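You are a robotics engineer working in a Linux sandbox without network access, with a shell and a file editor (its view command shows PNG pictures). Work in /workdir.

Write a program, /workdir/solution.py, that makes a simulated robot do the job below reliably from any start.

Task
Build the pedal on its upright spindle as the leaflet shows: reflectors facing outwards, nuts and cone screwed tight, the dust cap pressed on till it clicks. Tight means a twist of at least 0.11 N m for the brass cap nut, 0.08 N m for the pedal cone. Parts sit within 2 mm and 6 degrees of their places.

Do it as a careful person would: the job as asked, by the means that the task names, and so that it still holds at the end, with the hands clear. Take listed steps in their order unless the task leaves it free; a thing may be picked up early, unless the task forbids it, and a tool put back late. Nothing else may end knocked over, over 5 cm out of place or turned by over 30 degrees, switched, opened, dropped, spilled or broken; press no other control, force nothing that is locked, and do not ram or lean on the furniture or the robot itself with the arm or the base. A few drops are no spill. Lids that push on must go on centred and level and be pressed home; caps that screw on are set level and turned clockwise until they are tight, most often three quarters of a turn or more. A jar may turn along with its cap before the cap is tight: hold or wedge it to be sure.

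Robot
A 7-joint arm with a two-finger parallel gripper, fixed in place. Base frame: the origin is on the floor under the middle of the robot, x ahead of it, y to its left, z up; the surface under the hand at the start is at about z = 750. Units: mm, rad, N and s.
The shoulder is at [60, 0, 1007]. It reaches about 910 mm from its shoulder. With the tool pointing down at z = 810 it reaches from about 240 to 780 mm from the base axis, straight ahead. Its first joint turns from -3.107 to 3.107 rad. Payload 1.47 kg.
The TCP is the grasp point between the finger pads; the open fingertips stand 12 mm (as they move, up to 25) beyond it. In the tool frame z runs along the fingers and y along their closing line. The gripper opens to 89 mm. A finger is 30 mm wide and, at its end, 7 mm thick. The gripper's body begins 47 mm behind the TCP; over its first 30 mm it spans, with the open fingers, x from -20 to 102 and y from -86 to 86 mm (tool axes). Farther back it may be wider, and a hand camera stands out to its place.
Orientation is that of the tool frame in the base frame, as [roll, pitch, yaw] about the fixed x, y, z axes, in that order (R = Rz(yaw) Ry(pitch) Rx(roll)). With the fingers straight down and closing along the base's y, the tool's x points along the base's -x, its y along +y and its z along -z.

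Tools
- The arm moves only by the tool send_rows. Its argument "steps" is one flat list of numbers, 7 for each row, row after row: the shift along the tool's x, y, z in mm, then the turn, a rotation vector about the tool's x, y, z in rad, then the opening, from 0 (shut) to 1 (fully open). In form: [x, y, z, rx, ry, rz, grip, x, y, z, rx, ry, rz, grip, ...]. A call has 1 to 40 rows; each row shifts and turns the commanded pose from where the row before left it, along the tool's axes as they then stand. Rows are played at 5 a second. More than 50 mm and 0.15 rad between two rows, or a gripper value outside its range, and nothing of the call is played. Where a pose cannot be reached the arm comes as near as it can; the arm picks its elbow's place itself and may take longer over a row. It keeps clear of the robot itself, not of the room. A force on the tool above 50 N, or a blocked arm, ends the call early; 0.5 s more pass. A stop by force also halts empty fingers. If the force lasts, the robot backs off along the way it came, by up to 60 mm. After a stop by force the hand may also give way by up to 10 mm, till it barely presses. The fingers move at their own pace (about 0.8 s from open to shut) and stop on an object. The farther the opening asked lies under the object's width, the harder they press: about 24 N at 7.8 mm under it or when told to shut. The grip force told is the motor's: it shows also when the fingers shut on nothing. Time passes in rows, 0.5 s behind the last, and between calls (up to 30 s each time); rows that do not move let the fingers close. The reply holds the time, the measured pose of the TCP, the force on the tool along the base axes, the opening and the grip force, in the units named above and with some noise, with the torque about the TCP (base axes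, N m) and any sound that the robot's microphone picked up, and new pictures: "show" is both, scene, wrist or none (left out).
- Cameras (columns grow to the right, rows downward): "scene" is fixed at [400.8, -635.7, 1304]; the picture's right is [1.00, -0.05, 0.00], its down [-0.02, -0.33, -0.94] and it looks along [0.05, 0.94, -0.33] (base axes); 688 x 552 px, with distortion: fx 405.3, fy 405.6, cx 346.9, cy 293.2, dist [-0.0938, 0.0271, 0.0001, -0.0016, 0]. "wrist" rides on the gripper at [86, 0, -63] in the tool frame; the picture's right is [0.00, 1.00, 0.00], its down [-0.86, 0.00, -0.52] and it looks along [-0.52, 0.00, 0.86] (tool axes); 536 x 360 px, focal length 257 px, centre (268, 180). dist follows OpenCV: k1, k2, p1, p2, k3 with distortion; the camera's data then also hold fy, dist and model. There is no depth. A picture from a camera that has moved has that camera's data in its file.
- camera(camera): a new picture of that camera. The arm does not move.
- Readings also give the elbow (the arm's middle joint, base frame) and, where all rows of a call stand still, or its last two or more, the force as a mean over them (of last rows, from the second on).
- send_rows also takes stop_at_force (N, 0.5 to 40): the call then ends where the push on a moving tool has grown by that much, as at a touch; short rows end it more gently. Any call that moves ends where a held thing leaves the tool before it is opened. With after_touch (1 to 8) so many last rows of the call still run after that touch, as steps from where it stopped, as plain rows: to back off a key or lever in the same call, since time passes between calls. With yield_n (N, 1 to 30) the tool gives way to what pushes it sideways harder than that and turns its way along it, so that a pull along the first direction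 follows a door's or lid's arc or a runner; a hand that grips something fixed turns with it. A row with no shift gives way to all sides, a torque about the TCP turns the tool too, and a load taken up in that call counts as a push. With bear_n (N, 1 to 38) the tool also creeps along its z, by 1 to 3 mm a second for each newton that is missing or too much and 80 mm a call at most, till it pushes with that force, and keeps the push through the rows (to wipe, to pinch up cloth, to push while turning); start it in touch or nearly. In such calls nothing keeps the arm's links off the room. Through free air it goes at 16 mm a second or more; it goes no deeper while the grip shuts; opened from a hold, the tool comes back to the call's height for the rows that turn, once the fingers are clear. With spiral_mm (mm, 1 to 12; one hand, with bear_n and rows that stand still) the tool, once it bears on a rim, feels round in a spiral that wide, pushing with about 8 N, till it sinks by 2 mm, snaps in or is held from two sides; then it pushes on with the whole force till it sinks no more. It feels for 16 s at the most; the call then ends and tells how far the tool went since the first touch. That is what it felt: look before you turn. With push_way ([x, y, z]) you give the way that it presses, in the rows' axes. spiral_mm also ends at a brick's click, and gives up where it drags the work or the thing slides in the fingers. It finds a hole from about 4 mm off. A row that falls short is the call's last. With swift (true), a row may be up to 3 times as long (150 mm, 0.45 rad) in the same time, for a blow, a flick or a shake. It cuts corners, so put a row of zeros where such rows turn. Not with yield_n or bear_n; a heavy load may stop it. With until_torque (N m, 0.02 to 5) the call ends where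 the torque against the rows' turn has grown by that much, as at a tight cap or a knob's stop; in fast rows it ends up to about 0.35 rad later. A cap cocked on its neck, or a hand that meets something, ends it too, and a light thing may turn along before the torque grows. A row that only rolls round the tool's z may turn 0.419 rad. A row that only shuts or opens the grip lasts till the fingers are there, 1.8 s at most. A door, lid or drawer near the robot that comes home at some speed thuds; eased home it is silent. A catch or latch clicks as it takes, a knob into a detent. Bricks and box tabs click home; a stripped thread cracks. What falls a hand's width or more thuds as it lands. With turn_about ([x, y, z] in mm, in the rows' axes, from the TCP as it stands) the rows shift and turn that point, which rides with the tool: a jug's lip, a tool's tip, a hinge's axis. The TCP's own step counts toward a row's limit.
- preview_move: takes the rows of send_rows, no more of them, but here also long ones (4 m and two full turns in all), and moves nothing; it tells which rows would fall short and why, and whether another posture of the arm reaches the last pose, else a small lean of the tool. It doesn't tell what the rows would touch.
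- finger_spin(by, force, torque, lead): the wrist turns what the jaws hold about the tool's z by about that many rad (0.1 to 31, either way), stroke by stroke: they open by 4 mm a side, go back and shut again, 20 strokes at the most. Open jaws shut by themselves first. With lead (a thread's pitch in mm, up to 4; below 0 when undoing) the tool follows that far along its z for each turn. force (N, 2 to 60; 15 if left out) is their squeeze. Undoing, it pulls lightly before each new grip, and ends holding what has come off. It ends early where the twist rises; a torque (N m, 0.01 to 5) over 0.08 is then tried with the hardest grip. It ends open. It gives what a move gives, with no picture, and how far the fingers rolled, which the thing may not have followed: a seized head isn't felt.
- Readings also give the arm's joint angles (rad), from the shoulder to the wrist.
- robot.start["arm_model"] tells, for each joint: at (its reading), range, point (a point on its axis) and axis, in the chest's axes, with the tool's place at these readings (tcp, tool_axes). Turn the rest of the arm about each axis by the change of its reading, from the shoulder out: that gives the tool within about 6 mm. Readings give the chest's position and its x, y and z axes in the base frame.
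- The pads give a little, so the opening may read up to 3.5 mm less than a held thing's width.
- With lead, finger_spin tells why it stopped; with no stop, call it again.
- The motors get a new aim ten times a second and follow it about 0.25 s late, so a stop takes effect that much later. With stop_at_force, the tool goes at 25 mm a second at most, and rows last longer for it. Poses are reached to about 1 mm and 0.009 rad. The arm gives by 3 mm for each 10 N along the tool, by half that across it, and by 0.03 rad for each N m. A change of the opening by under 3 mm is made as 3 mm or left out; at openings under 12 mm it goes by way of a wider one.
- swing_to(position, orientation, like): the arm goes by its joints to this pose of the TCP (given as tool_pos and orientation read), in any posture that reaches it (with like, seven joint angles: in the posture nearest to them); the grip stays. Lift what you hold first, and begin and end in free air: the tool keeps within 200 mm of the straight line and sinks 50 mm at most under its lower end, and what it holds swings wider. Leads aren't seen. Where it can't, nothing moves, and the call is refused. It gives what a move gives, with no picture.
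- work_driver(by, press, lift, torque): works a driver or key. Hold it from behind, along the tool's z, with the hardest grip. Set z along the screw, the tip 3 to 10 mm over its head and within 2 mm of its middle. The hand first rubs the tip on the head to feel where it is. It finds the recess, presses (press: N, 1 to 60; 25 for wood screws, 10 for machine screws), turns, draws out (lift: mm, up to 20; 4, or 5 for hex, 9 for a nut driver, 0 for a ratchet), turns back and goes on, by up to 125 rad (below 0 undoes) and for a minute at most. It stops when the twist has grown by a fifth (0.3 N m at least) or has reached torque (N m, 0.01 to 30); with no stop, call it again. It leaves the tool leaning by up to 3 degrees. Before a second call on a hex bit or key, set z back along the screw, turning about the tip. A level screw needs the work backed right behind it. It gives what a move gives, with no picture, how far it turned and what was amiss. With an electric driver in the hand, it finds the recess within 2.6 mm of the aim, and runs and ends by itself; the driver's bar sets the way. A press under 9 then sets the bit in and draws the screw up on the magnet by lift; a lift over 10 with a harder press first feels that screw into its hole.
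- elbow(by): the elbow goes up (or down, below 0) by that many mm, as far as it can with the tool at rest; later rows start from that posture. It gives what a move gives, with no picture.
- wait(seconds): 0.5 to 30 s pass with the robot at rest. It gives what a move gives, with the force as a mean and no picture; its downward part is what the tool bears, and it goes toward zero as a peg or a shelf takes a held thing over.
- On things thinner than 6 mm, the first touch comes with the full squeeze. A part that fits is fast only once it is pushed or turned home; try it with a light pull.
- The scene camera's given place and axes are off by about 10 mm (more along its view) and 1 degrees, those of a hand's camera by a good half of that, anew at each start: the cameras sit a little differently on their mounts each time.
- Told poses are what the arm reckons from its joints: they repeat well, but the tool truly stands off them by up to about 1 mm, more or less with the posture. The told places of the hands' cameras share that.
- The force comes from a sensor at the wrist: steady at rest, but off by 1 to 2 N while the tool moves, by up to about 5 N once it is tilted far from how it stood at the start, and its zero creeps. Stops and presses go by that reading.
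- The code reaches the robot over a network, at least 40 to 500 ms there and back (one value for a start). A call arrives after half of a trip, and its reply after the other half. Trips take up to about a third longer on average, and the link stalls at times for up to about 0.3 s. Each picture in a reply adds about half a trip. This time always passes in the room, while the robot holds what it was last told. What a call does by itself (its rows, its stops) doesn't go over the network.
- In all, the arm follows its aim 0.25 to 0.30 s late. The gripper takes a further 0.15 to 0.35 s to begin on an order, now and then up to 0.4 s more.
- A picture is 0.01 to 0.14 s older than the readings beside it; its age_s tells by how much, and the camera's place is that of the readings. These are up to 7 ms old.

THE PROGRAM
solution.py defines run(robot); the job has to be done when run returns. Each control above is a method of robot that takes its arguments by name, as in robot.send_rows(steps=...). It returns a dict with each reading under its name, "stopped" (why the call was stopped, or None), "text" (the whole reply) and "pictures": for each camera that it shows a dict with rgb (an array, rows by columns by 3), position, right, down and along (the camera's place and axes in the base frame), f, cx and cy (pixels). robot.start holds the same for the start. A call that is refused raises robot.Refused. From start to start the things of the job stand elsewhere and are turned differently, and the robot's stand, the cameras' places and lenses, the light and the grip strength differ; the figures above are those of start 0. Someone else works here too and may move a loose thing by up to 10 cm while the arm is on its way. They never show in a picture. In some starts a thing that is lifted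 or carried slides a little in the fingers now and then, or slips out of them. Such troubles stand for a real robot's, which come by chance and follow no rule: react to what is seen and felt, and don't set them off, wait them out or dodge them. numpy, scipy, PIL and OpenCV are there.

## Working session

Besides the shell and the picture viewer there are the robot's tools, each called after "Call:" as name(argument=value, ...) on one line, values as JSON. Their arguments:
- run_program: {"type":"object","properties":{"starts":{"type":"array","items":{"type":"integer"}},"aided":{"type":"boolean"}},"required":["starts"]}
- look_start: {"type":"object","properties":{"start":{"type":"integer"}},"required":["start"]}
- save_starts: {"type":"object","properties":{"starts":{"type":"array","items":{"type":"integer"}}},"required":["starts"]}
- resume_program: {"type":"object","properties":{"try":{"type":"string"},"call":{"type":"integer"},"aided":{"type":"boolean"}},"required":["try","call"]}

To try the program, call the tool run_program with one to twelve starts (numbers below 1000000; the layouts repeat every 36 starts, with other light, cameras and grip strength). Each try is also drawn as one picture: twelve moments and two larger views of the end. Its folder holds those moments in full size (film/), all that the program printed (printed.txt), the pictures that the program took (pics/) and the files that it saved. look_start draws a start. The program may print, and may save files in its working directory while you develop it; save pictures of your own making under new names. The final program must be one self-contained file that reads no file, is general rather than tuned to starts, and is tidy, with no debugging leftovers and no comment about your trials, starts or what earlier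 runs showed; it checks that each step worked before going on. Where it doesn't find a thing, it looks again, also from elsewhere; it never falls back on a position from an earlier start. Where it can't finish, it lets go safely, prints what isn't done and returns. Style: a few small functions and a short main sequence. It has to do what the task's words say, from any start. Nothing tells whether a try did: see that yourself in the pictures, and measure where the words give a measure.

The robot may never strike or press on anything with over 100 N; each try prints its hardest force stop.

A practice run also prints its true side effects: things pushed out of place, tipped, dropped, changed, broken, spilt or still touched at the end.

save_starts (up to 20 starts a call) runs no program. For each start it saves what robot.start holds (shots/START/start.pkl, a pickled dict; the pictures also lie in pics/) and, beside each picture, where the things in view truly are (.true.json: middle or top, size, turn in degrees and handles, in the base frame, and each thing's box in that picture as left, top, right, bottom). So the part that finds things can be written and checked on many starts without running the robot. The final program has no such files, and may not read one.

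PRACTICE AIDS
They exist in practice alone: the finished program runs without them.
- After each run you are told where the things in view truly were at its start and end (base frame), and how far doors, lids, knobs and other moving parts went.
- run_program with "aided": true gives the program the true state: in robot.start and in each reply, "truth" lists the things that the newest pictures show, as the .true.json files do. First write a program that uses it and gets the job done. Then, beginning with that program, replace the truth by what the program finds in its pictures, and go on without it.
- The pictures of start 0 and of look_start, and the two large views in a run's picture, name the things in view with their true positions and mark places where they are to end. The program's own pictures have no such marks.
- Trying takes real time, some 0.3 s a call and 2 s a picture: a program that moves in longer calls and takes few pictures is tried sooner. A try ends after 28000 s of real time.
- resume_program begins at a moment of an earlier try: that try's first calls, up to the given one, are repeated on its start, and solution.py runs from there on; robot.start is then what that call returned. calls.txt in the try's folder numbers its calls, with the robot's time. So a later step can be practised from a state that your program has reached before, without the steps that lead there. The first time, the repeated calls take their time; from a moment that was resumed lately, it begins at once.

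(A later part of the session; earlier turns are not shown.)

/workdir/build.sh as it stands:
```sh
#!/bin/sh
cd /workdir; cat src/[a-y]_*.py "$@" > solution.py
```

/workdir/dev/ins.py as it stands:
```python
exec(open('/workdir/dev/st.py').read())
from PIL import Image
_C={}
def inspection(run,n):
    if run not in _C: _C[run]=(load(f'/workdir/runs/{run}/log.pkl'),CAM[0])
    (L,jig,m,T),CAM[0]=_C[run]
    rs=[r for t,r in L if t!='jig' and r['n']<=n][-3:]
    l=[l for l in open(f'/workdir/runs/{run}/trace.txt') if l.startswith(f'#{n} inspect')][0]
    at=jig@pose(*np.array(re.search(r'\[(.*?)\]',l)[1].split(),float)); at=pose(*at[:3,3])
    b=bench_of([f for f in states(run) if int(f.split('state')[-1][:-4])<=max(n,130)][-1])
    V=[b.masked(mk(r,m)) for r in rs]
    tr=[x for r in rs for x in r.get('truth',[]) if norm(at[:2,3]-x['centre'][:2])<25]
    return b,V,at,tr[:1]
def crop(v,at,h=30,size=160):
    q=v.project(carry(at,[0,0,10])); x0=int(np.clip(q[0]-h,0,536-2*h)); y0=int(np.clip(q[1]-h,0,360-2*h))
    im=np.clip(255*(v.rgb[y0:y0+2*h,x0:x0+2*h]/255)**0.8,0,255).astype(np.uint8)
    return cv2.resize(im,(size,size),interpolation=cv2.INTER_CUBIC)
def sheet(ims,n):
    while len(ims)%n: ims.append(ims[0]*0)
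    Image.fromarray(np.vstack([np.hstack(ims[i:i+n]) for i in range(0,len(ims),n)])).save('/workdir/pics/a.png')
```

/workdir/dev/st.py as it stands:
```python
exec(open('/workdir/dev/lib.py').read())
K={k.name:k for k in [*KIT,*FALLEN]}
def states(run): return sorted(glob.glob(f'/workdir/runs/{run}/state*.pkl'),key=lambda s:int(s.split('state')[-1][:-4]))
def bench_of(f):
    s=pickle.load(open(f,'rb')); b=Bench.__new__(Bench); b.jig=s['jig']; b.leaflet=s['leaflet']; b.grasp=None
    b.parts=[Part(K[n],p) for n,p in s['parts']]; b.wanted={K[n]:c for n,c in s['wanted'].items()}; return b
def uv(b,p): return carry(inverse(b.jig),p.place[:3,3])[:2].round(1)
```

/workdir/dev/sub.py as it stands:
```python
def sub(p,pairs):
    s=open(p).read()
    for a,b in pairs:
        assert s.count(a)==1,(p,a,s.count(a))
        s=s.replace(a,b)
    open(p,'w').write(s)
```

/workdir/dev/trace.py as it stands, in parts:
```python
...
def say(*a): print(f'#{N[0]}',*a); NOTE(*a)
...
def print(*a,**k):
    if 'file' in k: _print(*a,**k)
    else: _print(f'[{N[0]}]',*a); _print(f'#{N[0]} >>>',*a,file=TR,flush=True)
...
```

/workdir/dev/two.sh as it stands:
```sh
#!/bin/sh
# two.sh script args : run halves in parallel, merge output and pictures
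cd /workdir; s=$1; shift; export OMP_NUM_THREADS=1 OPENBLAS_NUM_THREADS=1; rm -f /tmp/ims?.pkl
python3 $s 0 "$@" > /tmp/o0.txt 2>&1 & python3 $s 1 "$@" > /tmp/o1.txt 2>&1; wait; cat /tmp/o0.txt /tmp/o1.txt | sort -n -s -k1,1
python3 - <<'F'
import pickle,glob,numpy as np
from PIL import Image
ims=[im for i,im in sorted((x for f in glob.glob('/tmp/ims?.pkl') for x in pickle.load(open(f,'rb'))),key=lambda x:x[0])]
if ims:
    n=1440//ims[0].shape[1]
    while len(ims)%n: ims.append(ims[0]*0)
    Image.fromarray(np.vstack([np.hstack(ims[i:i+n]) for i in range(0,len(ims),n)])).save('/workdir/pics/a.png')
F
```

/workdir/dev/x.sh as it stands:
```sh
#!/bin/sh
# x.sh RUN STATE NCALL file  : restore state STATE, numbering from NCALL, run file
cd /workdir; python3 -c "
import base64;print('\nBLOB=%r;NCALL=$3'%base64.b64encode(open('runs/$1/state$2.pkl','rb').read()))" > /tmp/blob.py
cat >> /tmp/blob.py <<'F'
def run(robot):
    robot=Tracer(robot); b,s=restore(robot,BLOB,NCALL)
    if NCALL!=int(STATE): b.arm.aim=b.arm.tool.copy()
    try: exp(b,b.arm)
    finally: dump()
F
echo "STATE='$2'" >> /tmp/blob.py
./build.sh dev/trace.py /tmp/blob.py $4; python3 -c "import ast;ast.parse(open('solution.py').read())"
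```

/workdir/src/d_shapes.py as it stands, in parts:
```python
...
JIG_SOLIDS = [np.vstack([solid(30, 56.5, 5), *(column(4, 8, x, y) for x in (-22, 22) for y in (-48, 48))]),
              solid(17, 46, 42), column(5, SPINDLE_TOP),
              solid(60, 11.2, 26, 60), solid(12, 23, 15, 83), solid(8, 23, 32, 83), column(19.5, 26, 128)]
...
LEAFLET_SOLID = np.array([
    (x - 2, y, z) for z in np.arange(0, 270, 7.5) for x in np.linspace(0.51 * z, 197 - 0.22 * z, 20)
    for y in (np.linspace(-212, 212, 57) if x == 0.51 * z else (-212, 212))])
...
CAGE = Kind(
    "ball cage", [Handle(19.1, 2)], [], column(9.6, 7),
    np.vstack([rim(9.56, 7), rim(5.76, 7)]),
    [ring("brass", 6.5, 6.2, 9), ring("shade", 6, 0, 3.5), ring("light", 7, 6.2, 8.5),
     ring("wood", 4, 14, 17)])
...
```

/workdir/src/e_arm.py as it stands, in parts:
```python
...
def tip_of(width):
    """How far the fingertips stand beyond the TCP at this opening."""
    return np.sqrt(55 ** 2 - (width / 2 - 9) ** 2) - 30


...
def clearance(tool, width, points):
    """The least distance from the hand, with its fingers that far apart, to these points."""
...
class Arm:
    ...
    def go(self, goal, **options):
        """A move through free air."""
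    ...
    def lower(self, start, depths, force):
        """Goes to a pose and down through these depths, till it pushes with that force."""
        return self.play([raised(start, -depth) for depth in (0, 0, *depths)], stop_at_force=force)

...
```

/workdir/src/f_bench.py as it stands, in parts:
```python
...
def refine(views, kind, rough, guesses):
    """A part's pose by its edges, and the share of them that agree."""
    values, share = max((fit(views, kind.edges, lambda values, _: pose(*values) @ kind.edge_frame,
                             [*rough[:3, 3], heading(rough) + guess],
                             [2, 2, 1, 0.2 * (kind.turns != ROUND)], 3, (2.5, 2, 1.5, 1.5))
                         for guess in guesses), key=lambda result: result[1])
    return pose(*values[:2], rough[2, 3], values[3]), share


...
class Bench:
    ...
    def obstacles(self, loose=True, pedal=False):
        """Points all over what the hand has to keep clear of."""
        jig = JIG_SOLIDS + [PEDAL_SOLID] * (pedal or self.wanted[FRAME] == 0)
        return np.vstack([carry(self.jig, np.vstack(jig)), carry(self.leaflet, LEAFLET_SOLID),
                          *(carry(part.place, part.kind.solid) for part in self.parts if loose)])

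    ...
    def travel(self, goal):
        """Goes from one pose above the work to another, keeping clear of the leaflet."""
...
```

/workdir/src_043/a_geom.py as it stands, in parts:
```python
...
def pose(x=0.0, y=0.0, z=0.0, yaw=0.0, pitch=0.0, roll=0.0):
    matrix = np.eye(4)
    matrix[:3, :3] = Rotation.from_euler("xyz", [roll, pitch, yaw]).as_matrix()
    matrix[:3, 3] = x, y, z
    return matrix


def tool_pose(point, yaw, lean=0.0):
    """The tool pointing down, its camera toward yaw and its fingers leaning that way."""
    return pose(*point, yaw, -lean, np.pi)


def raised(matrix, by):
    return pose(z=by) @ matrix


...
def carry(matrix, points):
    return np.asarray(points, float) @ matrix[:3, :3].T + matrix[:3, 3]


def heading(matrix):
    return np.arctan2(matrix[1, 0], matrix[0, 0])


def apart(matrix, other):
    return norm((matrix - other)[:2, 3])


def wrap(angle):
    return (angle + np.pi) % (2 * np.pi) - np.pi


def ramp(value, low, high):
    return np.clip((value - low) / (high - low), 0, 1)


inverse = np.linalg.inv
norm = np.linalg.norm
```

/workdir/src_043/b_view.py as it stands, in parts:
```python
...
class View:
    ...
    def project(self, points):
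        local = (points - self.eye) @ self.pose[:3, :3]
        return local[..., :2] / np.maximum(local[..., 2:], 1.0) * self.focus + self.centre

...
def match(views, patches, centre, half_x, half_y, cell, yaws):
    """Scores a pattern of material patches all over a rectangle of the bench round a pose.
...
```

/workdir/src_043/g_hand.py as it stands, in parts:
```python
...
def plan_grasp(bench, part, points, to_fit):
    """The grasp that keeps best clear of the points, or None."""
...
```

```bash
cd /workdir && python3 - <<'E'
exec(open('dev/sub.py').read())
sub('src/f_bench.py',[
('''    """A part's pose by its edges, and the share of them that agree."""''','''    """A part's pose by its edges, and the share of them that agree: less if it seems off the bench."""'''),
('''    return pose(*values[:2], rough[2, 3], values[3]), share
''','''    doubt = ramp(abs(values[2] - rough[2, 3]), 3, 6)
    return pose(*values[:2], rough[2, 3], values[3]), share * (1 - doubt / 2)
''')])
E
dev/two.sh dev/t_up.py 8 | sort -k2,3 -k4,4n | awk '{k=$1; a[k]=a[k] " " $0; } END{}{print}' > /tmp/up.txt; python3 - <<'E'
import re,collections
D=collections.defaultdict(list)
for l in open('/tmp/up.txt'):
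    m=re.match(r'(\d) (.*?) (\d\.\d\d|None)(.*)',l)
    if m: D[m[2]].append((float(m[3]) if m[3]!='None' else 0,m[4].strip()))
for k,v in D.items(): print(k,len(v),sorted(v)[:2],max(v,key=lambda x:float(x[1].split()[-1])-x[0] if x[1]!='[]' else -1))
E
dev/two.sh dev/t_fall.py | cut -c1-80 | awk 'NR<=24 || NR%4==0'
```

```text
 cage 24 [(0.64, 'ly- nut 0.36'), (0.68, 'ly- nut 0.36')] (0.64, 'ly- nut 0.36')
arrel 12 [(0.59, '[]'), (0.63, '[]')] (0.87, 'ly-cone 0.15')
block 24 [(0.6, 'ly-cone 0.20'), (0.63, 'ly-cone 0.16')] (0.65, 'ly-cone 0.26')
cone 12 [(0.69, 'ly-cone 0.29'), (0.77, 'ly-cone 0.33')] (0.69, 'ly-cone 0.29')
frame 12 [(0.69, 'in-late 0.25'), (0.72, 'in-late 0.29')] (0.72, 'in-late 0.29')
p nut 24 [(0.64, 'ly- nut 0.48'), (0.66, 'ly- nut 0.46')] (0.75, 'ly- nut 0.62')
plate 12 [(0.69, 'in-late 0.33'), (0.69, 'in-late 0.34')] (0.69, 'in-late 0.34')
t cap 12 [(0.76, 'in- cap 0.52'), (0.79, 'in- cap 0.50')] (0.76, 'in- cap 0.52')
0 21  cage -1 | L cage 0.84 0.51 d1 | L  nut 0.60 0.51 d2 | U  nut 0.64 0.42 d1
1 22  cage 157 | 
2 25  cage 90 | L cage 0.85 0.76 d0 | L  nut 0.69 0.52 d1 | U  nut 0.72 0.49 d1
3 25  cage 180 | U cage 0.99 0.96 d0 | I  nut 0.83 0.47 d1 | L  nut 0.78 0.49 d4
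4 17 arrel 83 | L rrel 0.76 0.42 d7 | L cage 0.65 0.34 d17 | L  cap 0.74 0.29 d1
5 18 arrel 90 | L rrel 1.00 0.59 d1 | L cage 0.82 0.43 d25 | L  cap 0.92 0.24 d1
6 19 arrel 90 | L rrel 1.00 0.67 d1 | L cage 0.79 0.51 d20 | L  cap 0.93 0.22 d1
7 24 arrel -1 | L rrel 0.98 0.57 d1 | L cage 0.70 0.45 d20 | L  cap 0.91 0.27 d1
8 25 arrel 90 | L rrel 0.94 0.70 d1 | L cage 0.72 0.38 d16 | L  cap 0.91 0.25 d1
9 26 arrel -1 | L rrel 1.00 0.61 d1 | L cage 0.74 0.41 d19 | L  cap 0.92 0.27 d1
10 17 p nut 90 | L  nut 0.94 0.59 d2 | U  nut 0.93 0.51 d1 | L cage 0.90 0.39 d3
11 17 p nut 0 | L rame 0.57 0.18 d17
12 22 p nut 90 | L cage 0.78 0.48 d2 | L  nut 0.68 0.45 d0 | U  nut 0.67 0.35 d2
13 17 cone 90 | L cone 0.98 0.82 d1 | L cage 0.69 0.60 d2 | U cone 0.65 0.22 d4
14 18 cone 90 | L cone 0.96 0.76 d0 | L cage 0.58 0.53 d2 | U cone 0.70 0.28 d2
15 17 t cap 90 | L  cap 0.75 0.61 d3 | L cage 0.67 0.61 d11 | L cone 0.60 0.61 d
16 18 t cap 90 | L  cap 1.00 0.62 d4 | U  cap 0.97 0.42 d2 | I  cap 0.93 0.28 d2
17 19 t cap 180 | I  cap 0.85 0.75 d1 | U  cap 0.89 0.59 d2 | L  cap 0.84 0.41 d
18 21 t cap -1 | U  cap 0.70 0.44 d6 | L  cap 0.72 0.38 d7 | L cone 0.63 0.34 d1
19 26 t cap -1 | L  cap 1.00 0.73 d1 | U  cap 0.96 0.45 d3 | L cage 0.74 0.37 d1
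20 14 frame -1 | L rame 0.60 0.33 d13 | I late 0.56 0.22 d18
21 21 frame -1 | L rame 0.89 0.61 d1 | L  nut 0.71 0.54 d27 | U  nut 0.63 0.51 d
22 22 frame 98 | L rame 0.95 0.80 d1 | I late 0.60 0.16 d23 | U late 0.59 0.14 d
23 26 frame -1 | L rame 0.94 0.78 d1
27 18 block 90 | L lock 1.00 0.70 d0 | U lock 0.76 0.27 d7 | U late 0.89 0.20 d4
31 21 block -1 | L lock 1.00 0.81 d1 | L cone 0.70 0.27 d24 | U late 0.86 0.21 d
35 24 block -1 | L lock 0.92 0.65 d1 | L cone 0.71 0.27 d25 | U lock 0.70 0.23 d
39 26 block -1 | L lock 0.94 0.79 d0 | L cone 0.68 0.32 d17 | U late 0.62 0.24 d
```

```bash
cd /workdir && for f in runs/04[0345]_*/trace.txt; do n=$(grep -c "slipped" $f); [ $n -gt 0 ] && echo "$f $n: $(grep 'held thing left' $f | awk '{printf "%s(%s) ", $2, $3}' | sed 's/<[a-z_<]*//g')"; done; ./build.sh dev/trace.py
```

```text
runs/040_start51/trace.txt 2: travel(17) take(2) 
runs/040_start53/trace.txt 1: set_down(2) 
runs/040_start55/trace.txt 1: let_go(1) >>>(Stopped:) 
runs/040_start56/trace.txt 1: take(3) 
runs/040_start57/trace.txt 1: take(2) 
runs/043_start62/trace.txt 2: grip(3) take(3) 
runs/043_start65/trace.txt 2: travel(6) travel(6) 
runs/043_start67/trace.txt 3: take(3) take(3) travel(11) 
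runs/043_start70/trace.txt 2: take(2) travel(9) 
runs/043_start71/trace.txt 1: take(2) 
runs/044_start202/trace.txt 1: take(2) 
runs/044_start204/trace.txt 3: take(3) take(2) travel(4) 
runs/044_start205/trace.txt 1: travel(15) 
runs/044_start208/trace.txt 1: take(3) travel(13) 
runs/044_start210/trace.txt 3: take(3) travel(5) travel(15) 
runs/045_start208/trace.txt 1: travel(35) 
```

Call:
run_program(starts=[212,213,214,215,216,217,218,219,220,221,222,223], aided=true)

```text
start 212: the program ran to its end; ended at 1371 s after 611 calls; force stops 0; side effects: pedal nut on the floor; picture: runs/046_start212/film.png
truly, at the start (base frame, mm): pedal ball cage middle [375.0, 443.0, 753.0], turned 176.0 degrees; pedal frame middle [595.0, 325.0, 791.0], turned -94.0 degrees; pedal barrel middle [166.0, 510.0, 778.0], turned 177.0 degrees; rubber pedal block middle [244.0, 682.0, 783.0], turned -84.0 degrees; rubber pedal block middle [403.0, 574.0, 783.0], turned 9.0 degrees; pedal end plate middle [480.0, 208.0, 756.0], turned -135.0 degrees; pedal ball cage middle [450.0, 452.0, 753.0], turned -111.0 degrees; brass cap nut middle [276.0, 339.0, 756.0], turned 176.0 degrees; brass cap nut middle [351.0, 329.0, 756.0], turned 163.0 degrees; pedal cone middle [424.0, 283.0, 755.0], turned 173.0 degrees; pedal dust cap middle [514.0, 285.0, 766.0], turned -25.0 degrees
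truly, at the end (base frame, mm): pedal frame middle [438.0, 396.0, 827.0], turned -46.0 degrees; rubber pedal block middle [416.0, 419.0, 823.0], turned 135.0 degrees; pedal end plate middle [438.0, 396.0, 862.0], turned -46.0 degrees; pedal ball cage middle [322.0, 509.0, 753.0], turned 145.0 degrees; brass cap nut middle [417.0, 418.0, 866.0], turned 36.0 degrees; pedal cone middle [424.0, 283.0, 755.0], turned 173.0 degrees; pedal dust cap middle [514.0, 285.0, 766.0], turned -25.0 degrees
[148] Looking again: the part slipped out of the fingers.
[278] Looking again: the part is no longer where it stood.
[400] Looking again: the part slipped out of the fingers.
[423] Looking again: the cap nut was not found.
[441] Looking again: the cap nut was not found.
[470] Looking again: the cap nut was not found.
[503] Looking again: the cap nut was not found.
[522] Looking again: the cap nut was not found.
[540] Looking again: the cap nut was not found.
[564] Looking again: the cap nut was not found.
[582] Looking again: the cap nut was not found.
[608] Looking again: the cap nut was not found.
[608] Stopped: too many attempts failed. Not done: second cap nut, upper ball cage, cone, dust cap.

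start 213: the program ran to its end; ended at 1167 s after 528 calls; force stops 0; side effects: none; picture: runs/046_start213/film.png
truly, at the start (base frame, mm): pedal ball cage middle [654.0, 228.0, 753.0], turned 23.0 degrees; pedal frame middle [450.0, 368.0, 791.0], turned -168.0 degrees; pedal barrel middle [382.0, 391.0, 778.0], turned -50.0 degrees; rubber pedal block middle [353.0, 483.0, 783.0], turned -75.0 degrees; rubber pedal block middle [382.0, 171.0, 783.0], turned 129.0 degrees; pedal end plate middle [574.0, 31.0, 756.0], turned -19.0 degrees; pedal ball cage middle [540.0, 217.0, 753.0], turned 46.0 degrees; brass cap nut middle [689.0, 29.0, 756.0], turned 87.0 degrees; brass cap nut middle [493.0, 175.0, 756.0], turned 170.0 degrees; pedal cone middle [581.0, 146.0, 755.0], turned -28.0 degrees; pedal dust cap middle [518.0, 102.0, 766.0], turned 125.0 degrees
truly, at the end (base frame, mm): pedal frame middle [474.0, 290.0, 827.0], turned 134.0 degrees; pedal barrel middle [474.0, 290.0, 827.0], turned -154.0 degrees; rubber pedal block middle [496.0, 268.0, 823.0], turned -46.0 degrees; rubber pedal block middle [452.0, 313.0, 823.0], turned 134.0 degrees; pedal end plate middle [474.0, 290.0, 862.0], turned -46.0 degrees; brass cap nut middle [496.0, 268.0, 866.0], turned -141.0 degrees; brass cap nut middle [452.0, 312.0, 866.0], turned 103.0 degrees; pedal dust cap middle [474.0, 290.0, 876.0], turned 63.0 degrees; pedal leaflet middle [642.0, 467.0, 883.0], turned -47.0 degrees
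[525] The pedal is built.

start 214: the program ran to its end; ended at 1070 s after 468 calls; force stops 0; side effects: none; picture: runs/046_start214/film.png
truly, at the start (base frame, mm): pedal ball cage middle [598.0, 242.0, 753.0], turned 96.0 degrees; pedal frame middle [543.0, 209.0, 791.0], turned 115.0 degrees; pedal barrel middle [403.0, 151.0, 778.0], turned 175.0 degrees; rubber pedal block middle [422.0, 262.0, 783.0], turned 55.0 degrees; rubber pedal block middle [285.0, 539.0, 783.0], turned 15.0 degrees; pedal end plate middle [623.0, 109.0, 756.0], turned -70.0 degrees; pedal ball cage middle [709.0, 53.0, 753.0], turned 58.0 degrees; brass cap nut middle [540.0, 131.0, 756.0], turned 115.0 degrees; brass cap nut middle [346.0, 323.0, 756.0], turned 111.0 degrees; pedal cone middle [482.0, 60.0, 755.0], turned -35.0 degrees; pedal dust cap middle [467.0, 127.0, 766.0], turned 178.0 degrees
truly, at the end (base frame, mm): pedal frame middle [474.0, 290.0, 827.0], turned 134.0 degrees; pedal barrel middle [474.0, 290.0, 827.0], turned 94.0 degrees; rubber pedal block middle [452.0, 313.0, 823.0], turned 133.0 degrees; rubber pedal block middle [496.0, 267.0, 823.0], turned -46.0 degrees; pedal end plate middle [474.0, 290.0, 862.0], turned -46.0 degrees; brass cap nut middle [496.0, 268.0, 866.0], turned -134.0 degrees; brass cap nut middle [452.0, 312.0, 866.0], turned 2.0 degrees; pedal dust cap middle [474.0, 290.0, 876.0], turned 118.0 degrees; pedal leaflet middle [644.0, 482.0, 883.0], turned -44.0 degrees
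[465] The pedal is built.

start 215: the program ran to its end; ended at 1162 s after 532 calls; force stops 0; side effects: none; picture: runs/046_start215/film.png
truly, at the start (base frame, mm): pedal ball cage middle [379.0, 273.0, 753.0], turned -77.0 degrees; pedal frame middle [213.0, 542.0, 791.0], turned -8.0 degrees; pedal barrel middle [563.0, 389.0, 778.0], turned -165.0 degrees; rubber pedal block middle [356.0, 492.0, 783.0], turned -128.0 degrees; rubber pedal block middle [285.0, 370.0, 783.0], turned -5.0 degrees; pedal end plate middle [908.0, 22.0, 756.0], turned 43.0 degrees; pedal ball cage middle [682.0, 195.0, 753.0], turned 141.0 degrees; brass cap nut middle [448.0, 250.0, 756.0], turned 36.0 degrees; brass cap nut middle [448.0, 190.0, 756.0], turned -124.0 degrees; pedal cone middle [833.0, 114.0, 755.0], turned -147.0 degrees; pedal dust cap middle [766.0, 148.0, 766.0], turned -120.0 degrees; pedal leaflet middle [741.0, 442.0, 883.0], turned -47.0 degrees
truly, at the end (base frame, mm): pedal frame middle [545.0, 290.0, 827.0], turned -46.0 degrees; rubber pedal block middle [567.0, 268.0, 823.0], turned -46.0 degrees; rubber pedal block middle [523.0, 312.0, 823.0], turned 135.0 degrees; pedal end plate middle [545.0, 290.0, 862.0], turned -45.0 degrees; brass cap nut middle [523.0, 312.0, 866.0], turned -95.0 degrees; brass cap nut middle [566.0, 268.0, 866.0], turned -38.0 degrees; pedal dust cap middle [545.0, 290.0, 876.0], turned 164.0 degrees; pedal leaflet middle [741.0, 442.0, 883.0], turned -47.0 degrees
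[529] The pedal is built.

start 216: the program ran to its end; ended at 1577 s after 677 calls; force stops 0; side effects: none; picture: runs/046_start216/film.png
truly, at the start (base frame, mm): pedal ball cage middle [514.0, 132.0, 753.0], turned 32.0 degrees; pedal frame middle [537.0, 218.0, 791.0], turned 55.0 degrees; pedal barrel middle [433.0, 439.0, 778.0], turned -7.0 degrees; rubber pedal block middle [283.0, 561.0, 783.0], turned -47.0 degrees; rubber pedal block middle [306.0, 314.0, 783.0], turned 121.0 degrees; pedal end plate middle [740.0, -21.0, 756.0], turned 174.0 degrees; pedal ball cage middle [467.0, 482.0, 753.0], turned 6.0 degrees; brass cap nut middle [645.0, 122.0, 756.0], turned -169.0 degrees; brass cap nut middle [792.0, 257.0, 756.0], turned 107.0 degrees; pedal cone middle [534.0, 97.0, 755.0], turned 41.0 degrees; pedal dust cap middle [621.0, 189.0, 766.0], turned 52.0 degrees
truly, at the end (base frame, mm): pedal frame middle [509.0, 325.0, 827.0], turned 134.0 degrees; rubber pedal block middle [532.0, 303.0, 823.0], turned -46.0 degrees; rubber pedal block middle [488.0, 348.0, 823.0], turned 135.0 degrees; pedal end plate middle [509.0, 325.0, 862.0], turned 134.0 degrees; brass cap nut middle [488.0, 347.0, 866.0], turned 116.0 degrees; brass cap nut middle [531.0, 303.0, 866.0], turned 130.0 degrees; pedal dust cap middle [509.0, 325.0, 876.0], turned -7.0 degrees; pedal leaflet middle [689.0, 505.0, 883.0], turned -45.0 degrees
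[131] Looking again: the part slipped out of the fingers.
[209] Looking again: the part slipped out of the fingers.
[428] Looking again: the part slipped out of the fingers.
[458] Looking again: the part slipped out of the fingers.
[578] Looking again: the part is no longer where it stood.
[674] The pedal is built.

start 217: the program ran to its end; ended at 1149 s after 387 calls; force stops 0; side effects: none; picture: runs/046_start217/film.png
truly, at the start (base frame, mm): pedal ball cage middle [636.0, 149.0, 753.0], turned -59.0 degrees; pedal frame middle [454.0, 230.0, 791.0], turned 157.0 degrees; pedal barrel middle [284.0, 223.0, 778.0], turned 19.0 degrees; rubber pedal block middle [436.0, 355.0, 783.0], turned 132.0 degrees; rubber pedal block middle [529.0, 263.0, 783.0], turned -92.0 degrees; pedal end plate middle [555.0, 0.0, 756.0], turned 154.0 degrees; pedal ball cage middle [544.0, 185.0, 753.0], turned -113.0 degrees; brass cap nut middle [840.0, -46.0, 756.0], turned -111.0 degrees; brass cap nut middle [445.0, 125.0, 756.0], turned -57.0 degrees; pedal cone middle [765.0, -42.0, 755.0], turned -20.0 degrees; pedal dust cap middle [728.0, -114.0, 766.0], turned -128.0 degrees
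truly, at the end (base frame, mm): pedal ball cage middle [636.0, 149.0, 753.0], turned -59.0 degrees; pedal frame middle [454.0, 230.0, 791.0], turned 157.0 degrees; pedal barrel middle [284.0, 223.0, 778.0], turned 19.0 degrees; rubber pedal block middle [436.0, 355.0, 783.0], turned 132.0 degrees; rubber pedal block middle [529.0, 263.0, 783.0], turned -92.0 degrees; pedal end plate middle [555.0, 0.0, 756.0], turned 154.0 degrees; pedal ball cage middle [544.0, 185.0, 753.0], turned -113.0 degrees; brass cap nut middle [840.0, -46.0, 756.0], turned -111.0 degrees; brass cap nut middle [445.0, 125.0, 756.0], turned -57.0 degrees; pedal cone middle [765.0, -42.0, 755.0], turned -20.0 degrees; pedal dust cap middle [728.0, -114.0, 766.0], turned -128.0 degrees; pedal leaflet middle [778.0, 254.0, 883.0], turned -44.0 degrees
[107] Looking again: something was in the way of the fingers.
[137] Looking again: something was in the way of the fingers.
[169] Looking again: something was in the way of the fingers.
[201] Looking again: something was in the way of the fingers.
[230] Looking again: something was in the way of the fingers.
[260] Looking again: something was in the way of the fingers.
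[290] Looking again: something was in the way of the fingers.
[323] Looking again: something was in the way of the fingers.
[353] Looking again: something was in the way of the fingers.
[383] Looking again: something was in the way of the fingers.
[383] Stopped: too many attempts failed. Not done: lower ball cage, frame, barrel, first rubber block, second rubber block, end plate, first cap nut, second cap nut, upper ball cage, cone, dust cap.

start 218: the program ran to its end; ended at 1289 s after 525 calls; force stops 0; side effects: none; picture: runs/046_start218/film.png
truly, at the start (base frame, mm): pedal ball cage middle [419.0, 311.0, 753.0], turned 28.0 degrees; pedal frame middle [345.0, 386.0, 791.0], turned -4.0 degrees; pedal barrel middle [598.0, 155.0, 778.0], turned 89.0 degrees; rubber pedal block middle [438.0, 376.0, 783.0], turned -164.0 degrees; rubber pedal block middle [553.0, 285.0, 783.0], turned -178.0 degrees; pedal end plate middle [695.0, 148.0, 756.0], turned 143.0 degrees; pedal ball cage middle [592.0, 323.0, 753.0], turned -123.0 degrees; brass cap nut middle [667.0, 36.0, 756.0], turned 120.0 degrees; brass cap nut middle [717.0, 67.0, 756.0], turned -32.0 degrees; pedal cone middle [751.0, -64.0, 755.0], turned 15.0 degrees; pedal dust cap middle [626.0, 221.0, 766.0], turned -31.0 degrees
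truly, at the end (base frame, mm): pedal frame middle [545.0, 219.0, 827.0], turned -46.0 degrees; pedal barrel middle [545.0, 219.0, 827.0], turned 73.0 degrees; rubber pedal block middle [522.0, 242.0, 823.0], turned 133.0 degrees; rubber pedal block middle [566.0, 197.0, 823.0], turned -45.0 degrees; pedal end plate middle [545.0, 219.0, 862.0], turned 134.0 degrees; brass cap nut middle [523.0, 241.0, 866.0], turned 73.0 degrees; brass cap nut middle [566.0, 197.0, 866.0], turned 93.0 degrees; pedal dust cap middle [545.0, 219.0, 876.0], turned -62.0 degrees; pedal leaflet middle [734.0, 377.0, 883.0], turned -48.0 degrees
[114] Looking again: the part is no longer where it stood.
[522] The pedal is built.

start 219: the program ran to its end; ended at 1292 s after 545 calls; force stops 0; side effects: none; picture: runs/046_start219/film.png
truly, at the start (base frame, mm): pedal ball cage middle [442.0, 385.0, 753.0], turned -121.0 degrees; pedal frame middle [369.0, 643.0, 791.0], turned 158.0 degrees; pedal barrel middle [329.0, 425.0, 778.0], turned -94.0 degrees; rubber pedal block middle [473.0, 417.0, 783.0], turned 72.0 degrees; rubber pedal block middle [391.0, 362.0, 783.0], turned 6.0 degrees; pedal end plate middle [436.0, 214.0, 756.0], turned -87.0 degrees; pedal ball cage middle [646.0, 336.0, 753.0], turned 177.0 degrees; brass cap nut middle [551.0, 163.0, 756.0], turned -33.0 degrees; brass cap nut middle [801.0, 6.0, 756.0], turned -87.0 degrees; pedal cone middle [570.0, 342.0, 755.0], turned -117.0 degrees; pedal dust cap middle [583.0, 274.0, 766.0], turned 146.0 degrees
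truly, at the end (base frame, mm): pedal frame middle [509.0, 325.0, 827.0], turned 134.0 degrees; pedal barrel middle [509.0, 325.0, 827.0], turned 160.0 degrees; rubber pedal block middle [487.0, 348.0, 823.0], turned 134.0 degrees; rubber pedal block middle [531.0, 303.0, 823.0], turned -47.0 degrees; pedal end plate middle [509.0, 325.0, 862.0], turned 134.0 degrees; brass cap nut middle [488.0, 348.0, 866.0], turned -110.0 degrees; brass cap nut middle [531.0, 303.0, 866.0], turned 60.0 degrees; pedal dust cap middle [509.0, 325.0, 876.0], turned 85.0 degrees; pedal leaflet middle [701.0, 488.0, 883.0], turned -46.0 degrees
[542] The pedal is built.

start 220: the program ran to its end; ended at 1309 s after 593 calls; force stops 0; side effects: none; picture: runs/046_start220/film.png
truly, at the start (base frame, mm): pedal ball cage middle [432.0, 260.0, 753.0], turned -69.0 degrees; pedal frame middle [398.0, 353.0, 791.0], turned 116.0 degrees; pedal barrel middle [372.0, 479.0, 778.0], turned 136.0 degrees; rubber pedal block middle [331.0, 316.0, 783.0], turned -88.0 degrees; rubber pedal block middle [313.0, 420.0, 783.0], turned 68.0 degrees; pedal end plate middle [522.0, 235.0, 756.0], turned -117.0 degrees; pedal ball cage middle [567.0, 168.0, 753.0], turned -48.0 degrees; brass cap nut middle [665.0, 273.0, 756.0], turned 167.0 degrees; brass cap nut middle [632.0, 194.0, 756.0], turned -135.0 degrees; pedal cone middle [469.0, 422.0, 755.0], turned 86.0 degrees; pedal dust cap middle [687.0, 130.0, 766.0], turned 33.0 degrees; pedal leaflet middle [663.0, 535.0, 883.0], turned -45.0 degrees
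truly, at the end (base frame, mm): pedal frame middle [474.0, 361.0, 827.0], turned 134.0 degrees; pedal barrel middle [474.0, 361.0, 827.0], turned 30.0 degrees; rubber pedal block middle [452.0, 383.0, 823.0], turned 136.0 degrees; rubber pedal block middle [497.0, 338.0, 823.0], turned -46.0 degrees; pedal end plate middle [474.0, 360.0, 862.0], turned 134.0 degrees; brass cap nut middle [452.0, 383.0, 866.0], turned 67.0 degrees; brass cap nut middle [496.0, 339.0, 866.0], turned -42.0 degrees; pedal dust cap middle [474.0, 360.0, 876.0], turned -27.0 degrees; pedal leaflet middle [663.0, 535.0, 883.0], turned -45.0 degrees
[590] The pedal is built.

start 221: the program ran to its end; ended at 1142 s after 396 calls; force stops 0; side effects: none; picture: runs/046_start221/film.png
truly, at the start (base frame, mm): pedal ball cage middle [587.0, 12.0, 753.0], turned -113.0 degrees; pedal frame middle [317.0, 277.0, 791.0], turned -33.0 degrees; pedal barrel middle [423.0, 380.0, 778.0], turned -98.0 degrees; rubber pedal block middle [190.0, 320.0, 783.0], turned -93.0 degrees; rubber pedal block middle [433.0, 237.0, 783.0], turned 24.0 degrees; pedal end plate middle [791.0, -13.0, 756.0], turned -160.0 degrees; pedal ball cage middle [554.0, 214.0, 753.0], turned -95.0 degrees; brass cap nut middle [711.0, -110.0, 756.0], turned -40.0 degrees; brass cap nut middle [651.0, 120.0, 756.0], turned 48.0 degrees; pedal cone middle [603.0, -89.0, 755.0], turned -74.0 degrees; pedal dust cap middle [715.0, 33.0, 766.0], turned 24.0 degrees
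truly, at the end (base frame, mm): pedal ball cage middle [587.0, 12.0, 753.0], turned -113.0 degrees; pedal frame middle [317.0, 277.0, 791.0], turned -33.0 degrees; pedal barrel middle [423.0, 380.0, 778.0], turned -98.0 degrees; rubber pedal block middle [190.0, 320.0, 783.0], turned -93.0 degrees; rubber pedal block middle [433.0, 237.0, 783.0], turned 24.0 degrees; pedal end plate middle [791.0, -13.0, 756.0], turned -160.0 degrees; pedal ball cage middle [554.0, 214.0, 753.0], turned -95.0 degrees; brass cap nut middle [711.0, -110.0, 756.0], turned -40.0 degrees; brass cap nut middle [651.0, 120.0, 756.0], turned 48.0 degrees; pedal cone middle [603.0, -89.0, 755.0], turned -74.0 degrees; pedal dust cap middle [715.0, 33.0, 766.0], turned 24.0 degrees; pedal leaflet middle [685.0, 352.0, 883.0], turned -41.0 degrees
[116] Looking again: something was in the way of the fingers.
[147] Looking again: something was in the way of the fingers.
[175] Looking again: something was in the way of the fingers.
[206] Looking again: something was in the way of the fingers.
[236] Looking again: something was in the way of the fingers.
[266] Looking again: something was in the way of the fingers.
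[297] Looking again: something was in the way of the fingers.
[329] Looking again: something was in the way of the fingers.
[359] Looking again: something was in the way of the fingers.
[392] Looking again: something was in the way of the fingers.
[392] Stopped: too many attempts failed. Not done: lower ball cage, frame, barrel, first rubber block, second rubber block, end plate, first cap nut, second cap nut, upper ball cage, cone, dust cap.

start 222: the program ran to its end; ended at 1345 s after 500 calls; force stops 0; side effects: none; picture: runs/046_start222/film.png
truly, at the start (base frame, mm): pedal ball cage middle [359.0, -194.0, 753.0], turned 31.0 degrees; pedal frame middle [353.0, -97.0, 791.0], turned -105.0 degrees; pedal barrel middle [502.0, 227.0, 778.0], turned 173.0 degrees; rubber pedal block middle [494.0, 81.0, 783.0], turned -115.0 degrees; rubber pedal block middle [519.0, 20.0, 783.0], turned -88.0 degrees; pedal end plate middle [436.0, 13.0, 756.0], turned 156.0 degrees; pedal ball cage middle [370.0, -293.0, 753.0], turned 7.0 degrees; brass cap nut middle [462.0, -424.0, 756.0], turned -76.0 degrees; brass cap nut middle [460.0, 124.0, 756.0], turned 80.0 degrees; pedal cone middle [559.0, -113.0, 755.0], turned -148.0 degrees; pedal dust cap middle [337.0, -416.0, 766.0], turned -27.0 degrees
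truly, at the end (base frame, mm): pedal frame middle [440.0, -80.0, 827.0], turned -91.0 degrees; rubber pedal block middle [441.0, -49.0, 823.0], turned 90.0 degrees; pedal end plate middle [440.0, -80.0, 862.0], turned 89.0 degrees; brass cap nut middle [440.0, -111.0, 866.0], turned 52.0 degrees; brass cap nut middle [441.0, -49.0, 866.0], turned -82.0 degrees; pedal dust cap middle [440.0, -80.0, 876.0], turned -57.0 degrees; pedal leaflet middle [694.0, -80.0, 883.0], turned -90.0 degrees
[497] The pedal is built.

start 223: the program ran to its end; ended at 1129 s after 487 calls; force stops 0; side effects: none; picture: runs/046_start223/film.png
truly, at the start (base frame, mm): pedal ball cage middle [414.0, 240.0, 753.0], turned -89.0 degrees; pedal frame middle [225.0, 436.0, 791.0], turned -90.0 degrees; pedal barrel middle [70.0, 516.0, 778.0], turned -2.0 degrees; rubber pedal block middle [314.0, 379.0, 783.0], turned -152.0 degrees; rubber pedal block middle [207.0, 614.0, 783.0], turned -60.0 degrees; pedal end plate middle [596.0, 62.0, 756.0], turned 97.0 degrees; pedal ball cage middle [347.0, 248.0, 753.0], turned 86.0 degrees; brass cap nut middle [668.0, 105.0, 756.0], turned 124.0 degrees; pedal cone middle [454.0, 81.0, 755.0], turned 113.0 degrees; pedal dust cap middle [593.0, 244.0, 766.0], turned -132.0 degrees; pedal leaflet middle [525.0, 517.0, 883.0], turned -48.0 degrees
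truly, at the end (base frame, mm): pedal frame middle [368.0, 326.0, 827.0], turned -45.0 degrees; pedal barrel middle [368.0, 325.0, 827.0], turned 40.0 degrees; rubber pedal block middle [346.0, 348.0, 823.0], turned 135.0 degrees; rubber pedal block middle [390.0, 303.0, 823.0], turned -46.0 degrees; pedal end plate middle [368.0, 325.0, 862.0], turned 134.0 degrees; brass cap nut middle [346.0, 348.0, 866.0], turned 41.0 degrees; brass cap nut middle [390.0, 303.0, 866.0], turned -126.0 degrees; pedal dust cap middle [368.0, 325.0, 876.0], turned -27.0 degrees; pedal leaflet middle [525.0, 517.0, 883.0], turned -48.0 degrees
[484] The pedal is built.
```

```bash
cd /workdir; awk '{n=$1; sub("#","",n)} n>=100 && n<=108' runs/046_start217/trace.txt | cut -c1-330;  awk '{n=$1; sub("#","",n)} n>=110 && n<=117' runs/046_start221/trace.txt | cut -c1-330; awk '{n=$1; sub("#","",n)} n>=392 && n<=402' runs/046_start212/trace.txt | cut -c1-200
```

```text
100 travel<look<close_views 15  t281.9 r494 [436.2 353.7 924.8] y0.76 F [-0.1  0.2  0. ] Tz 0.01 w 88.8 0.1 
101 look<look<close_views 2 {'show': 'wrist'} t282.9 r495 [436.4 353.6 924.9] y0.75 F [-0.1  0.2  0. ] Tz 0.01 w 88.8 0.0 
102 travel<look<close_views 15  t286.6 r497 [436.8 354.6 925. ] y2.85 F [0.2 0.3 0. ] Tz 0.01 w 88.8 0.1 
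103 straighten<travel<look 0  t287.9 r498 [436.7 354.7 925. ] y2.85 F [0.1 0.2 0. ] Tz 0.01 w 88.8 0.1 
104 look<look<close_views 2 {'show': 'wrist'} t288.9 r499 [437.7 353.8 925. ] y2.85 F [0.2 0.3 0. ] Tz 0.01 w 88.8 0.0 
#104 inspect [ 69.13 321.13   0.  ] ('rubber block', array([ 68.79, 322.09,   0.  ]), np.float64(2.305695939163388))
#104 jig [615.02  78.21 750.  ] 0.785 [-0.62  2.66  6.2   0.01 -0.    0.  ] [('dust cap', [-55.0, -215.0]), ('cap nut', [72.0, -247.0]), ('end plate', [-98.0, -12.0]), ('cap nut', [-88.0, 154.0]), ('frame', [-6.0, 221.0]), ('barrel', [-132.0, 337.0]), ('ball cage', [65.0, 35.0]), ('rubber block', [70.0, 193.0]), ('cone', [22.0, 
#104 ===== lower ball cage
#104 state saved
105 travel<take<fetch 8  t295.6 r520 [ 65.7  35.6 177.7] y1.84 F [0.6 0.1 0. ] Tz 0.01 w 32.8 0.2 
106 take<fetch<put_on 2  t296.6 r521 [ 65.1  35.  117.5] y1.84 F [0.4 0.1 0.4] Tz 0.01 w 32.8 0.1 
#106 take ball cage [64.96 35.41  0.  ] lean 0.0 14.0 True
107 take<fetch<put_on 3 {'stop_at_force': 5} t300.3 r523 [65.3 35.1 50.6] y1.84 F [0.3 0.1 0.7] Tz 0.02 w 32.8 0.3 stopped in row 3: the force on the tool changed by as much as was aske
#107 >>> Looking again: something was in the way of the fingers.
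108 grip<let_go<persist 3  t301.6 r524 [65.1 35.2 50.7] y1.84 F [0.3 0.  0.5] Tz 0.02 w 32.8 0.1 
110 travel<look<close_views 15  t303.6 r519 [602.8 -87.6 924.8] y-2.26 F [-0.1  0.  -0.1] Tz 0.0 w 88.8 0.1 
111 straighten<travel<look 0  t305.0 r520 [602.6 -88.2 925.1] y-2.26 F [-0.3  0.   0. ] Tz 0.0 w 88.8 0.0 
112 look<look<close_views 2 {'show': 'wrist'} t306.1 r521 [603.2 -86.4 925.1] y-2.27 F [-0.4  0.1  0.2] Tz 0.0 w 88.8 0.0 
#112 inspect [-125. -209.    0.] ('cone', array([-125.56, -209.62,    0.  ]), np.float64(0.0))
#112 jig [544.28 148.73 750.  ] 0.782 [ 3.82 -5.04 -7.31 -0.01 -0.01 -0.  ] [('dust cap', [39.0, -202.0]), ('end plate', [61.0, -288.0]), ('barrel', [77.0, 250.0]), ('cap nut', [56.0, -95.0]), ('ball cage', [53.0, 40.0]), ('ball cage', [-66.0, -127.0]), ('frame', [-71.0, 251.0]), ('cap nut', [-64.0, -301.0]), ('rubber block', [-
#112 ===== lower ball cage
#112 state saved
113 travel<take<fetch 22  t315.7 r539 [ 53.7  40.2 177.8] y-0.00 F [-0.1  0.1 -0.1] Tz 0.01 w 23.5 0.1 
114 straighten<travel<take 0  t317.2 r540 [ 53.8  39.8 178.1] y-0.00 F [-0.5  0.5 -0.2] Tz 0.01 w 23.5 0.1 
115 take<fetch<put_on 2  t318.4 r541 [ 52.5  40.  117.2] y0.01 F [-0.4  0.2  0.4] Tz 0.0 w 23.5 0.1 
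#115 take ball cage [52.54 39.99  0.  ] lean 0.0 5.0 False
116 take<fetch<put_on 3 {'stop_at_force': 5} t322.4 r543 [53.3 40.2 43.4] y0.01 F [-0.6  0.1  0.8] Tz 0.0 w 23.5 0.0 stopped in row 3: the force on the tool changed by as much as was aske
#116 >>> Looking again: something was in the way of the fingers.
117 grip<let_go<persist 3  t323.6 r543 [53.4 40.1 43.4] y0.01 F [-0.1  0.1  0.1] Tz 0.0 w 23.5 0.0 
392 straighten<travel<look 0  t951.8 r1463 [  0.3  31.2 184.5] y1.57 F [-0.4  0.6 -0.1] Tz 0.0 w 50.4 0.1 
393 look<look<seated 2 {'show': 'wrist'} t952.8 r1464 [  0.3  31.2 185.4] y1.57 F [0.1 0.1 0.1] Tz -0.01 w 50.4 0.1 
#393 seated first cap nut 0.556 1.0 0.556
#393 ===== second cap nut
#393 state saved
394 travel<take<fetch 10  t955.6 r1466 [-163.9   72.1  177.5] y0.26 F [-0.3  0.1  0.1] Tz 0.0 w 28.3 0.1 
395 take<fetch<put_on 2  t956.7 r1466 [-163.4   72.8  117.3] y0.26 F [-0.1  0.4  0.2] Tz 0.0 w 28.3 0.0 
#395 take cap nut [-154.67   74.76    0.  ] lean 0.0 14.0 True
396 take<fetch<put_on 3 {'stop_at_force': 5} t960.7 r1468 [-163.5   72.2   30.4] y0.26 F [-0.1  0.6  0.2] Tz 0.0 w 28.3 0.1 
397 look<take<fetch 2 {'show': 'wrist'} t961.8 r1469 [-163.8   72.2   26.8] y0.26 F [ 0.   0.4 -0.1] Tz 0.0 w 28.3 0.1 
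#397 sighted cap nut [-0.02 -0.3   0.    0.  ] 0.653
398 grip<hold<take 3  t963.6 r1471 [-163.8   72.3   26.8] y0.26 F [ 0.   0.3 -0.1] Tz -0.02 w 14.1 24.1 
399 look<take<fetch 2 {'show': 'wrist'} t964.6 r1473 [-163.8   72.3   26.8] y0.26 F [-0.1  0.4  0. ] Tz -0.01 w 14.1 24.1 
#399 sighted cap nut [ 0.17 -0.03  0.    0.  ] 0.607
400 take<fetch<put_on 3  t966.0 r1474 [-163.3   72.6  118. ] y0.26 F [0.1 0.5 0. ] Tz -0.01 w 4.8 0.1 stopped in row 3: the held thing left the tool; the commanded pose is 
#400 >>> Looking again: the part slipped out of the fingers.
401 grip<let_go<persist 3  t967.2 r1475 [-163.3   72.6  117.8] y0.26 F [0.  0.4 0. ] Tz -0.01 w 4.8 0.1 heard: thud
402 let_go<persist<run 2  t968.2 r1476 [-163.    72.6  177.7] y0.26 F [-0.2  0.2 -0.5] Tz -0.02 w 4.8 0.0 
```

```bash
cd /workdir && cat > dev/t_x.py <<'E'
exec(open('/workdir/dev/ins.py').read())
ims=[]
for run in ['046_start217','046_start221']:
    b=bench_of(states(run)[0]); p=min((p for p in b.parts if p.kind is CAGE),key=lambda p:apart(p.place,b.jig))
    print([(q.kind.name,uv(b,q)) for q in b.parts], carry(inverse(b.jig),b.leaflet[:3,3]), wrap(heading(b.leaflet)-heading(b.jig)))
    g=plan_grasp(b,p,b.obstacles(),True)
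    for i,S in enumerate(JIG_SOLIDS): print(i,round(clearance(g.tool,g.opening,carry(b.jig,S)),1),end=' ')
    print('leaf',clearance(g.tool,g.opening,carry(b.leaflet,LEAFLET_SOLID)),[round(clearance(g.tool,g.opening,carry(q.place,q.kind.solid)),1) for q in b.parts])
    n=[int(l.split()[0][1:]) for l in open(f'runs/{run}/trace.txt') if ' inspect ' in l and 'ball cage' in l and norm(np.array(re.search(r'\[(.*?)\]',l)[1].split(),float)[:2]-uv(b,p))<8][0]
    b,V,at,tr=inspection(run,n)
    for v in V:
        im=np.clip(255*(v.rgb/255)**0.7,0,255).astype(np.uint8)
        for S in JIG_SOLIDS[3:6]:
            cv2.polylines(im,[cv2.convexHull(v.project(carry(b.jig,S)).astype(np.int32))],True,(0,255,0),1)
        ims.append(im[:,40:-40])
sheet(ims,3)
E
python3 dev/t_x.py 2>&1 | cut -c1-600
```

```text
[('dust cap', array([ -54.9, -215.3])), ('cap nut', array([  71.9, -246.7])), ('end plate', array([-97.8, -12.5])), ('cap nut', array([-87.9, 153.7])), ('frame', array([ -6.3, 221.3])), ('barrel', array([-131.8,  336.5])), ('ball cage', array([65. , 35.4])), ('rubber block', array([ 69.9, 192.6])), ('cone', array([  21.5, -190.8])), ('ball cage', array([ 25.6, 126.2])), ('rubber block', array([ 68.8, 322.1]))] [141.  11.   0.] 0.0
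0 4.9 1 5.5 2 5.4 3 3.8 4 2.4 5 2.4 6 12.0 leaf 12.0 [np.float64(12.0), np.float64(12.0), np.float64(12.0), np.float64(12.0), np.float64(12.0), np.float64(12.0), np.float64(7.0), np.float64(12.0), np.float64(12.0), np.float64(12.0), np.float64(12.0)]
[('dust cap', array([  39.4, -202.3])), ('end plate', array([  60.8, -288.5])), ('barrel', array([ 77.2, 249.9])), ('cap nut', array([ 55.7, -95. ])), ('ball cage', array([52.5, 40. ])), ('ball cage', array([ -65.6, -127. ])), ('frame', array([-70.7, 250.7])), ('cap nut', array([ -64.2, -301.1])), ('rubber block', array([-16.8, 141.2])), ('rubber block', array([-130.7,  372. ])), ('cone', array([-125.6, -209.6]))] [144.  41.   0.] 0.05235987755982974
0 7.5 1 12.0 2 7.7 3 2.7 4 3.4 5 7.4 6 12.0 leaf 12.0 [np.float64(12.0), np.float64(12.0), np.float64(12.0), np.float64(12.0), np.float64(2.5), np.float64(12.0), np.float64(12.0), np.float64(12.0), np.float64(12.0), np.float64(12.0), np.float64(12.0)]
```

View /workdir/pics/a.png

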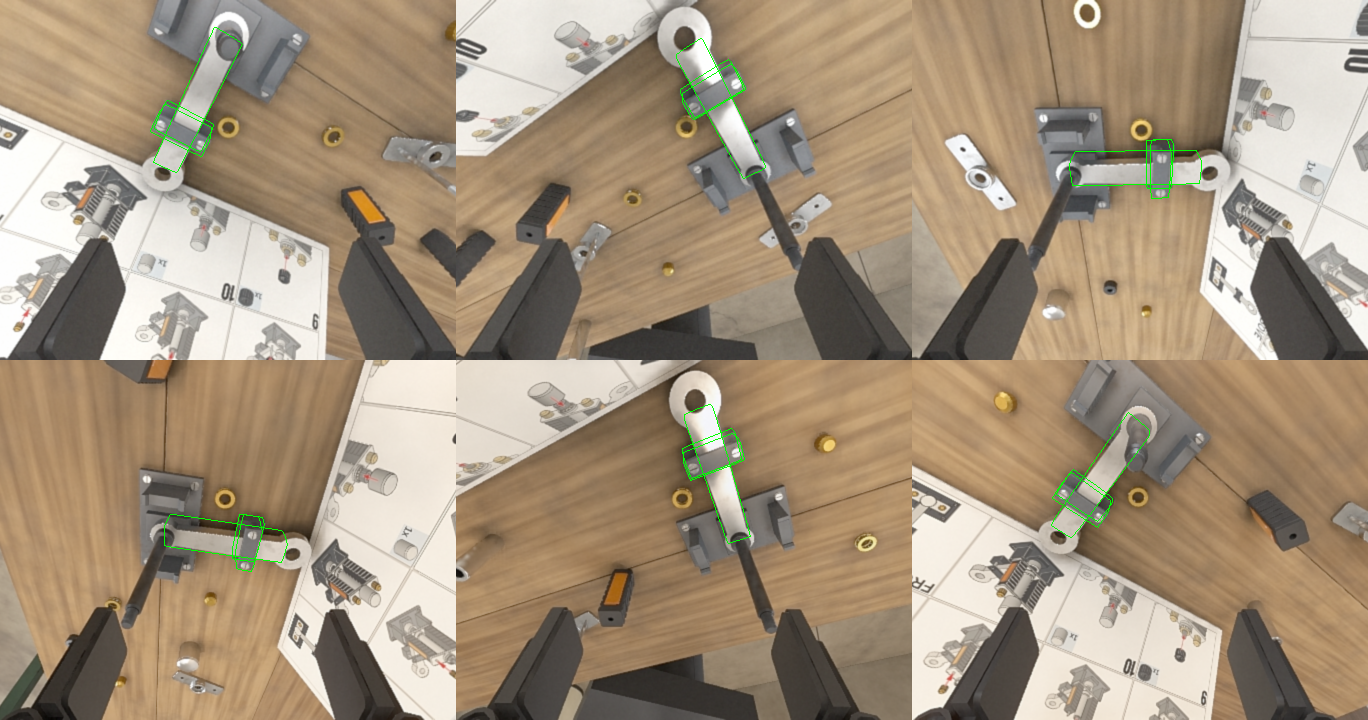

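```bash
cd /workdir && cat > dev/exp.py <<'E'
def probe(b,arm,x,y,yaw,w):
    arm.width=w
    T=b.jig@tool_pose((x,y,40+tip_of(w)),yaw)
    arm.go(T,rest=1)
    s=arm.lower(T,np.arange(2,36,2.0),2)
    p=carry(inverse(b.jig),arm.tool[:3,3]); arm.go(T)
    return round(p[0],1),round(p[1],1),round(p[2]-tip_of(w),1) if s else None
def exp(b,arm):
    arm.width=23.5
    b.travel(b.jig@tool_pose((52,-40,178),0))
    say('outer',[probe(b,arm,52,-y,0,23.5) for y in (45,43,41.5,40,38,36,34,32,30)])
    arm.go(raised(arm.aim,110)); arm.width=0.0
    b.travel(b.jig@tool_pose((52,-32,178),-np.pi/2))
    say('side',[probe(b,arm,52,-y,-np.pi/2,0.0) for y in (31,29,27.5,26,24)])
    say('clamp end',[probe(b,arm,83,-y,-np.pi/2,0.0) for y in (44,42,40.5,39,37.5,36)])
    say('clamp side',[probe(b,arm,x,-32,-np.pi/2,0.0) for x in (54,56,58,60,62,64,66,68,70)])
    arm.go(raised(arm.aim,110))
E
dev/x.sh 046_start221 112 112 dev/exp.py
```

```text
(no output)
```

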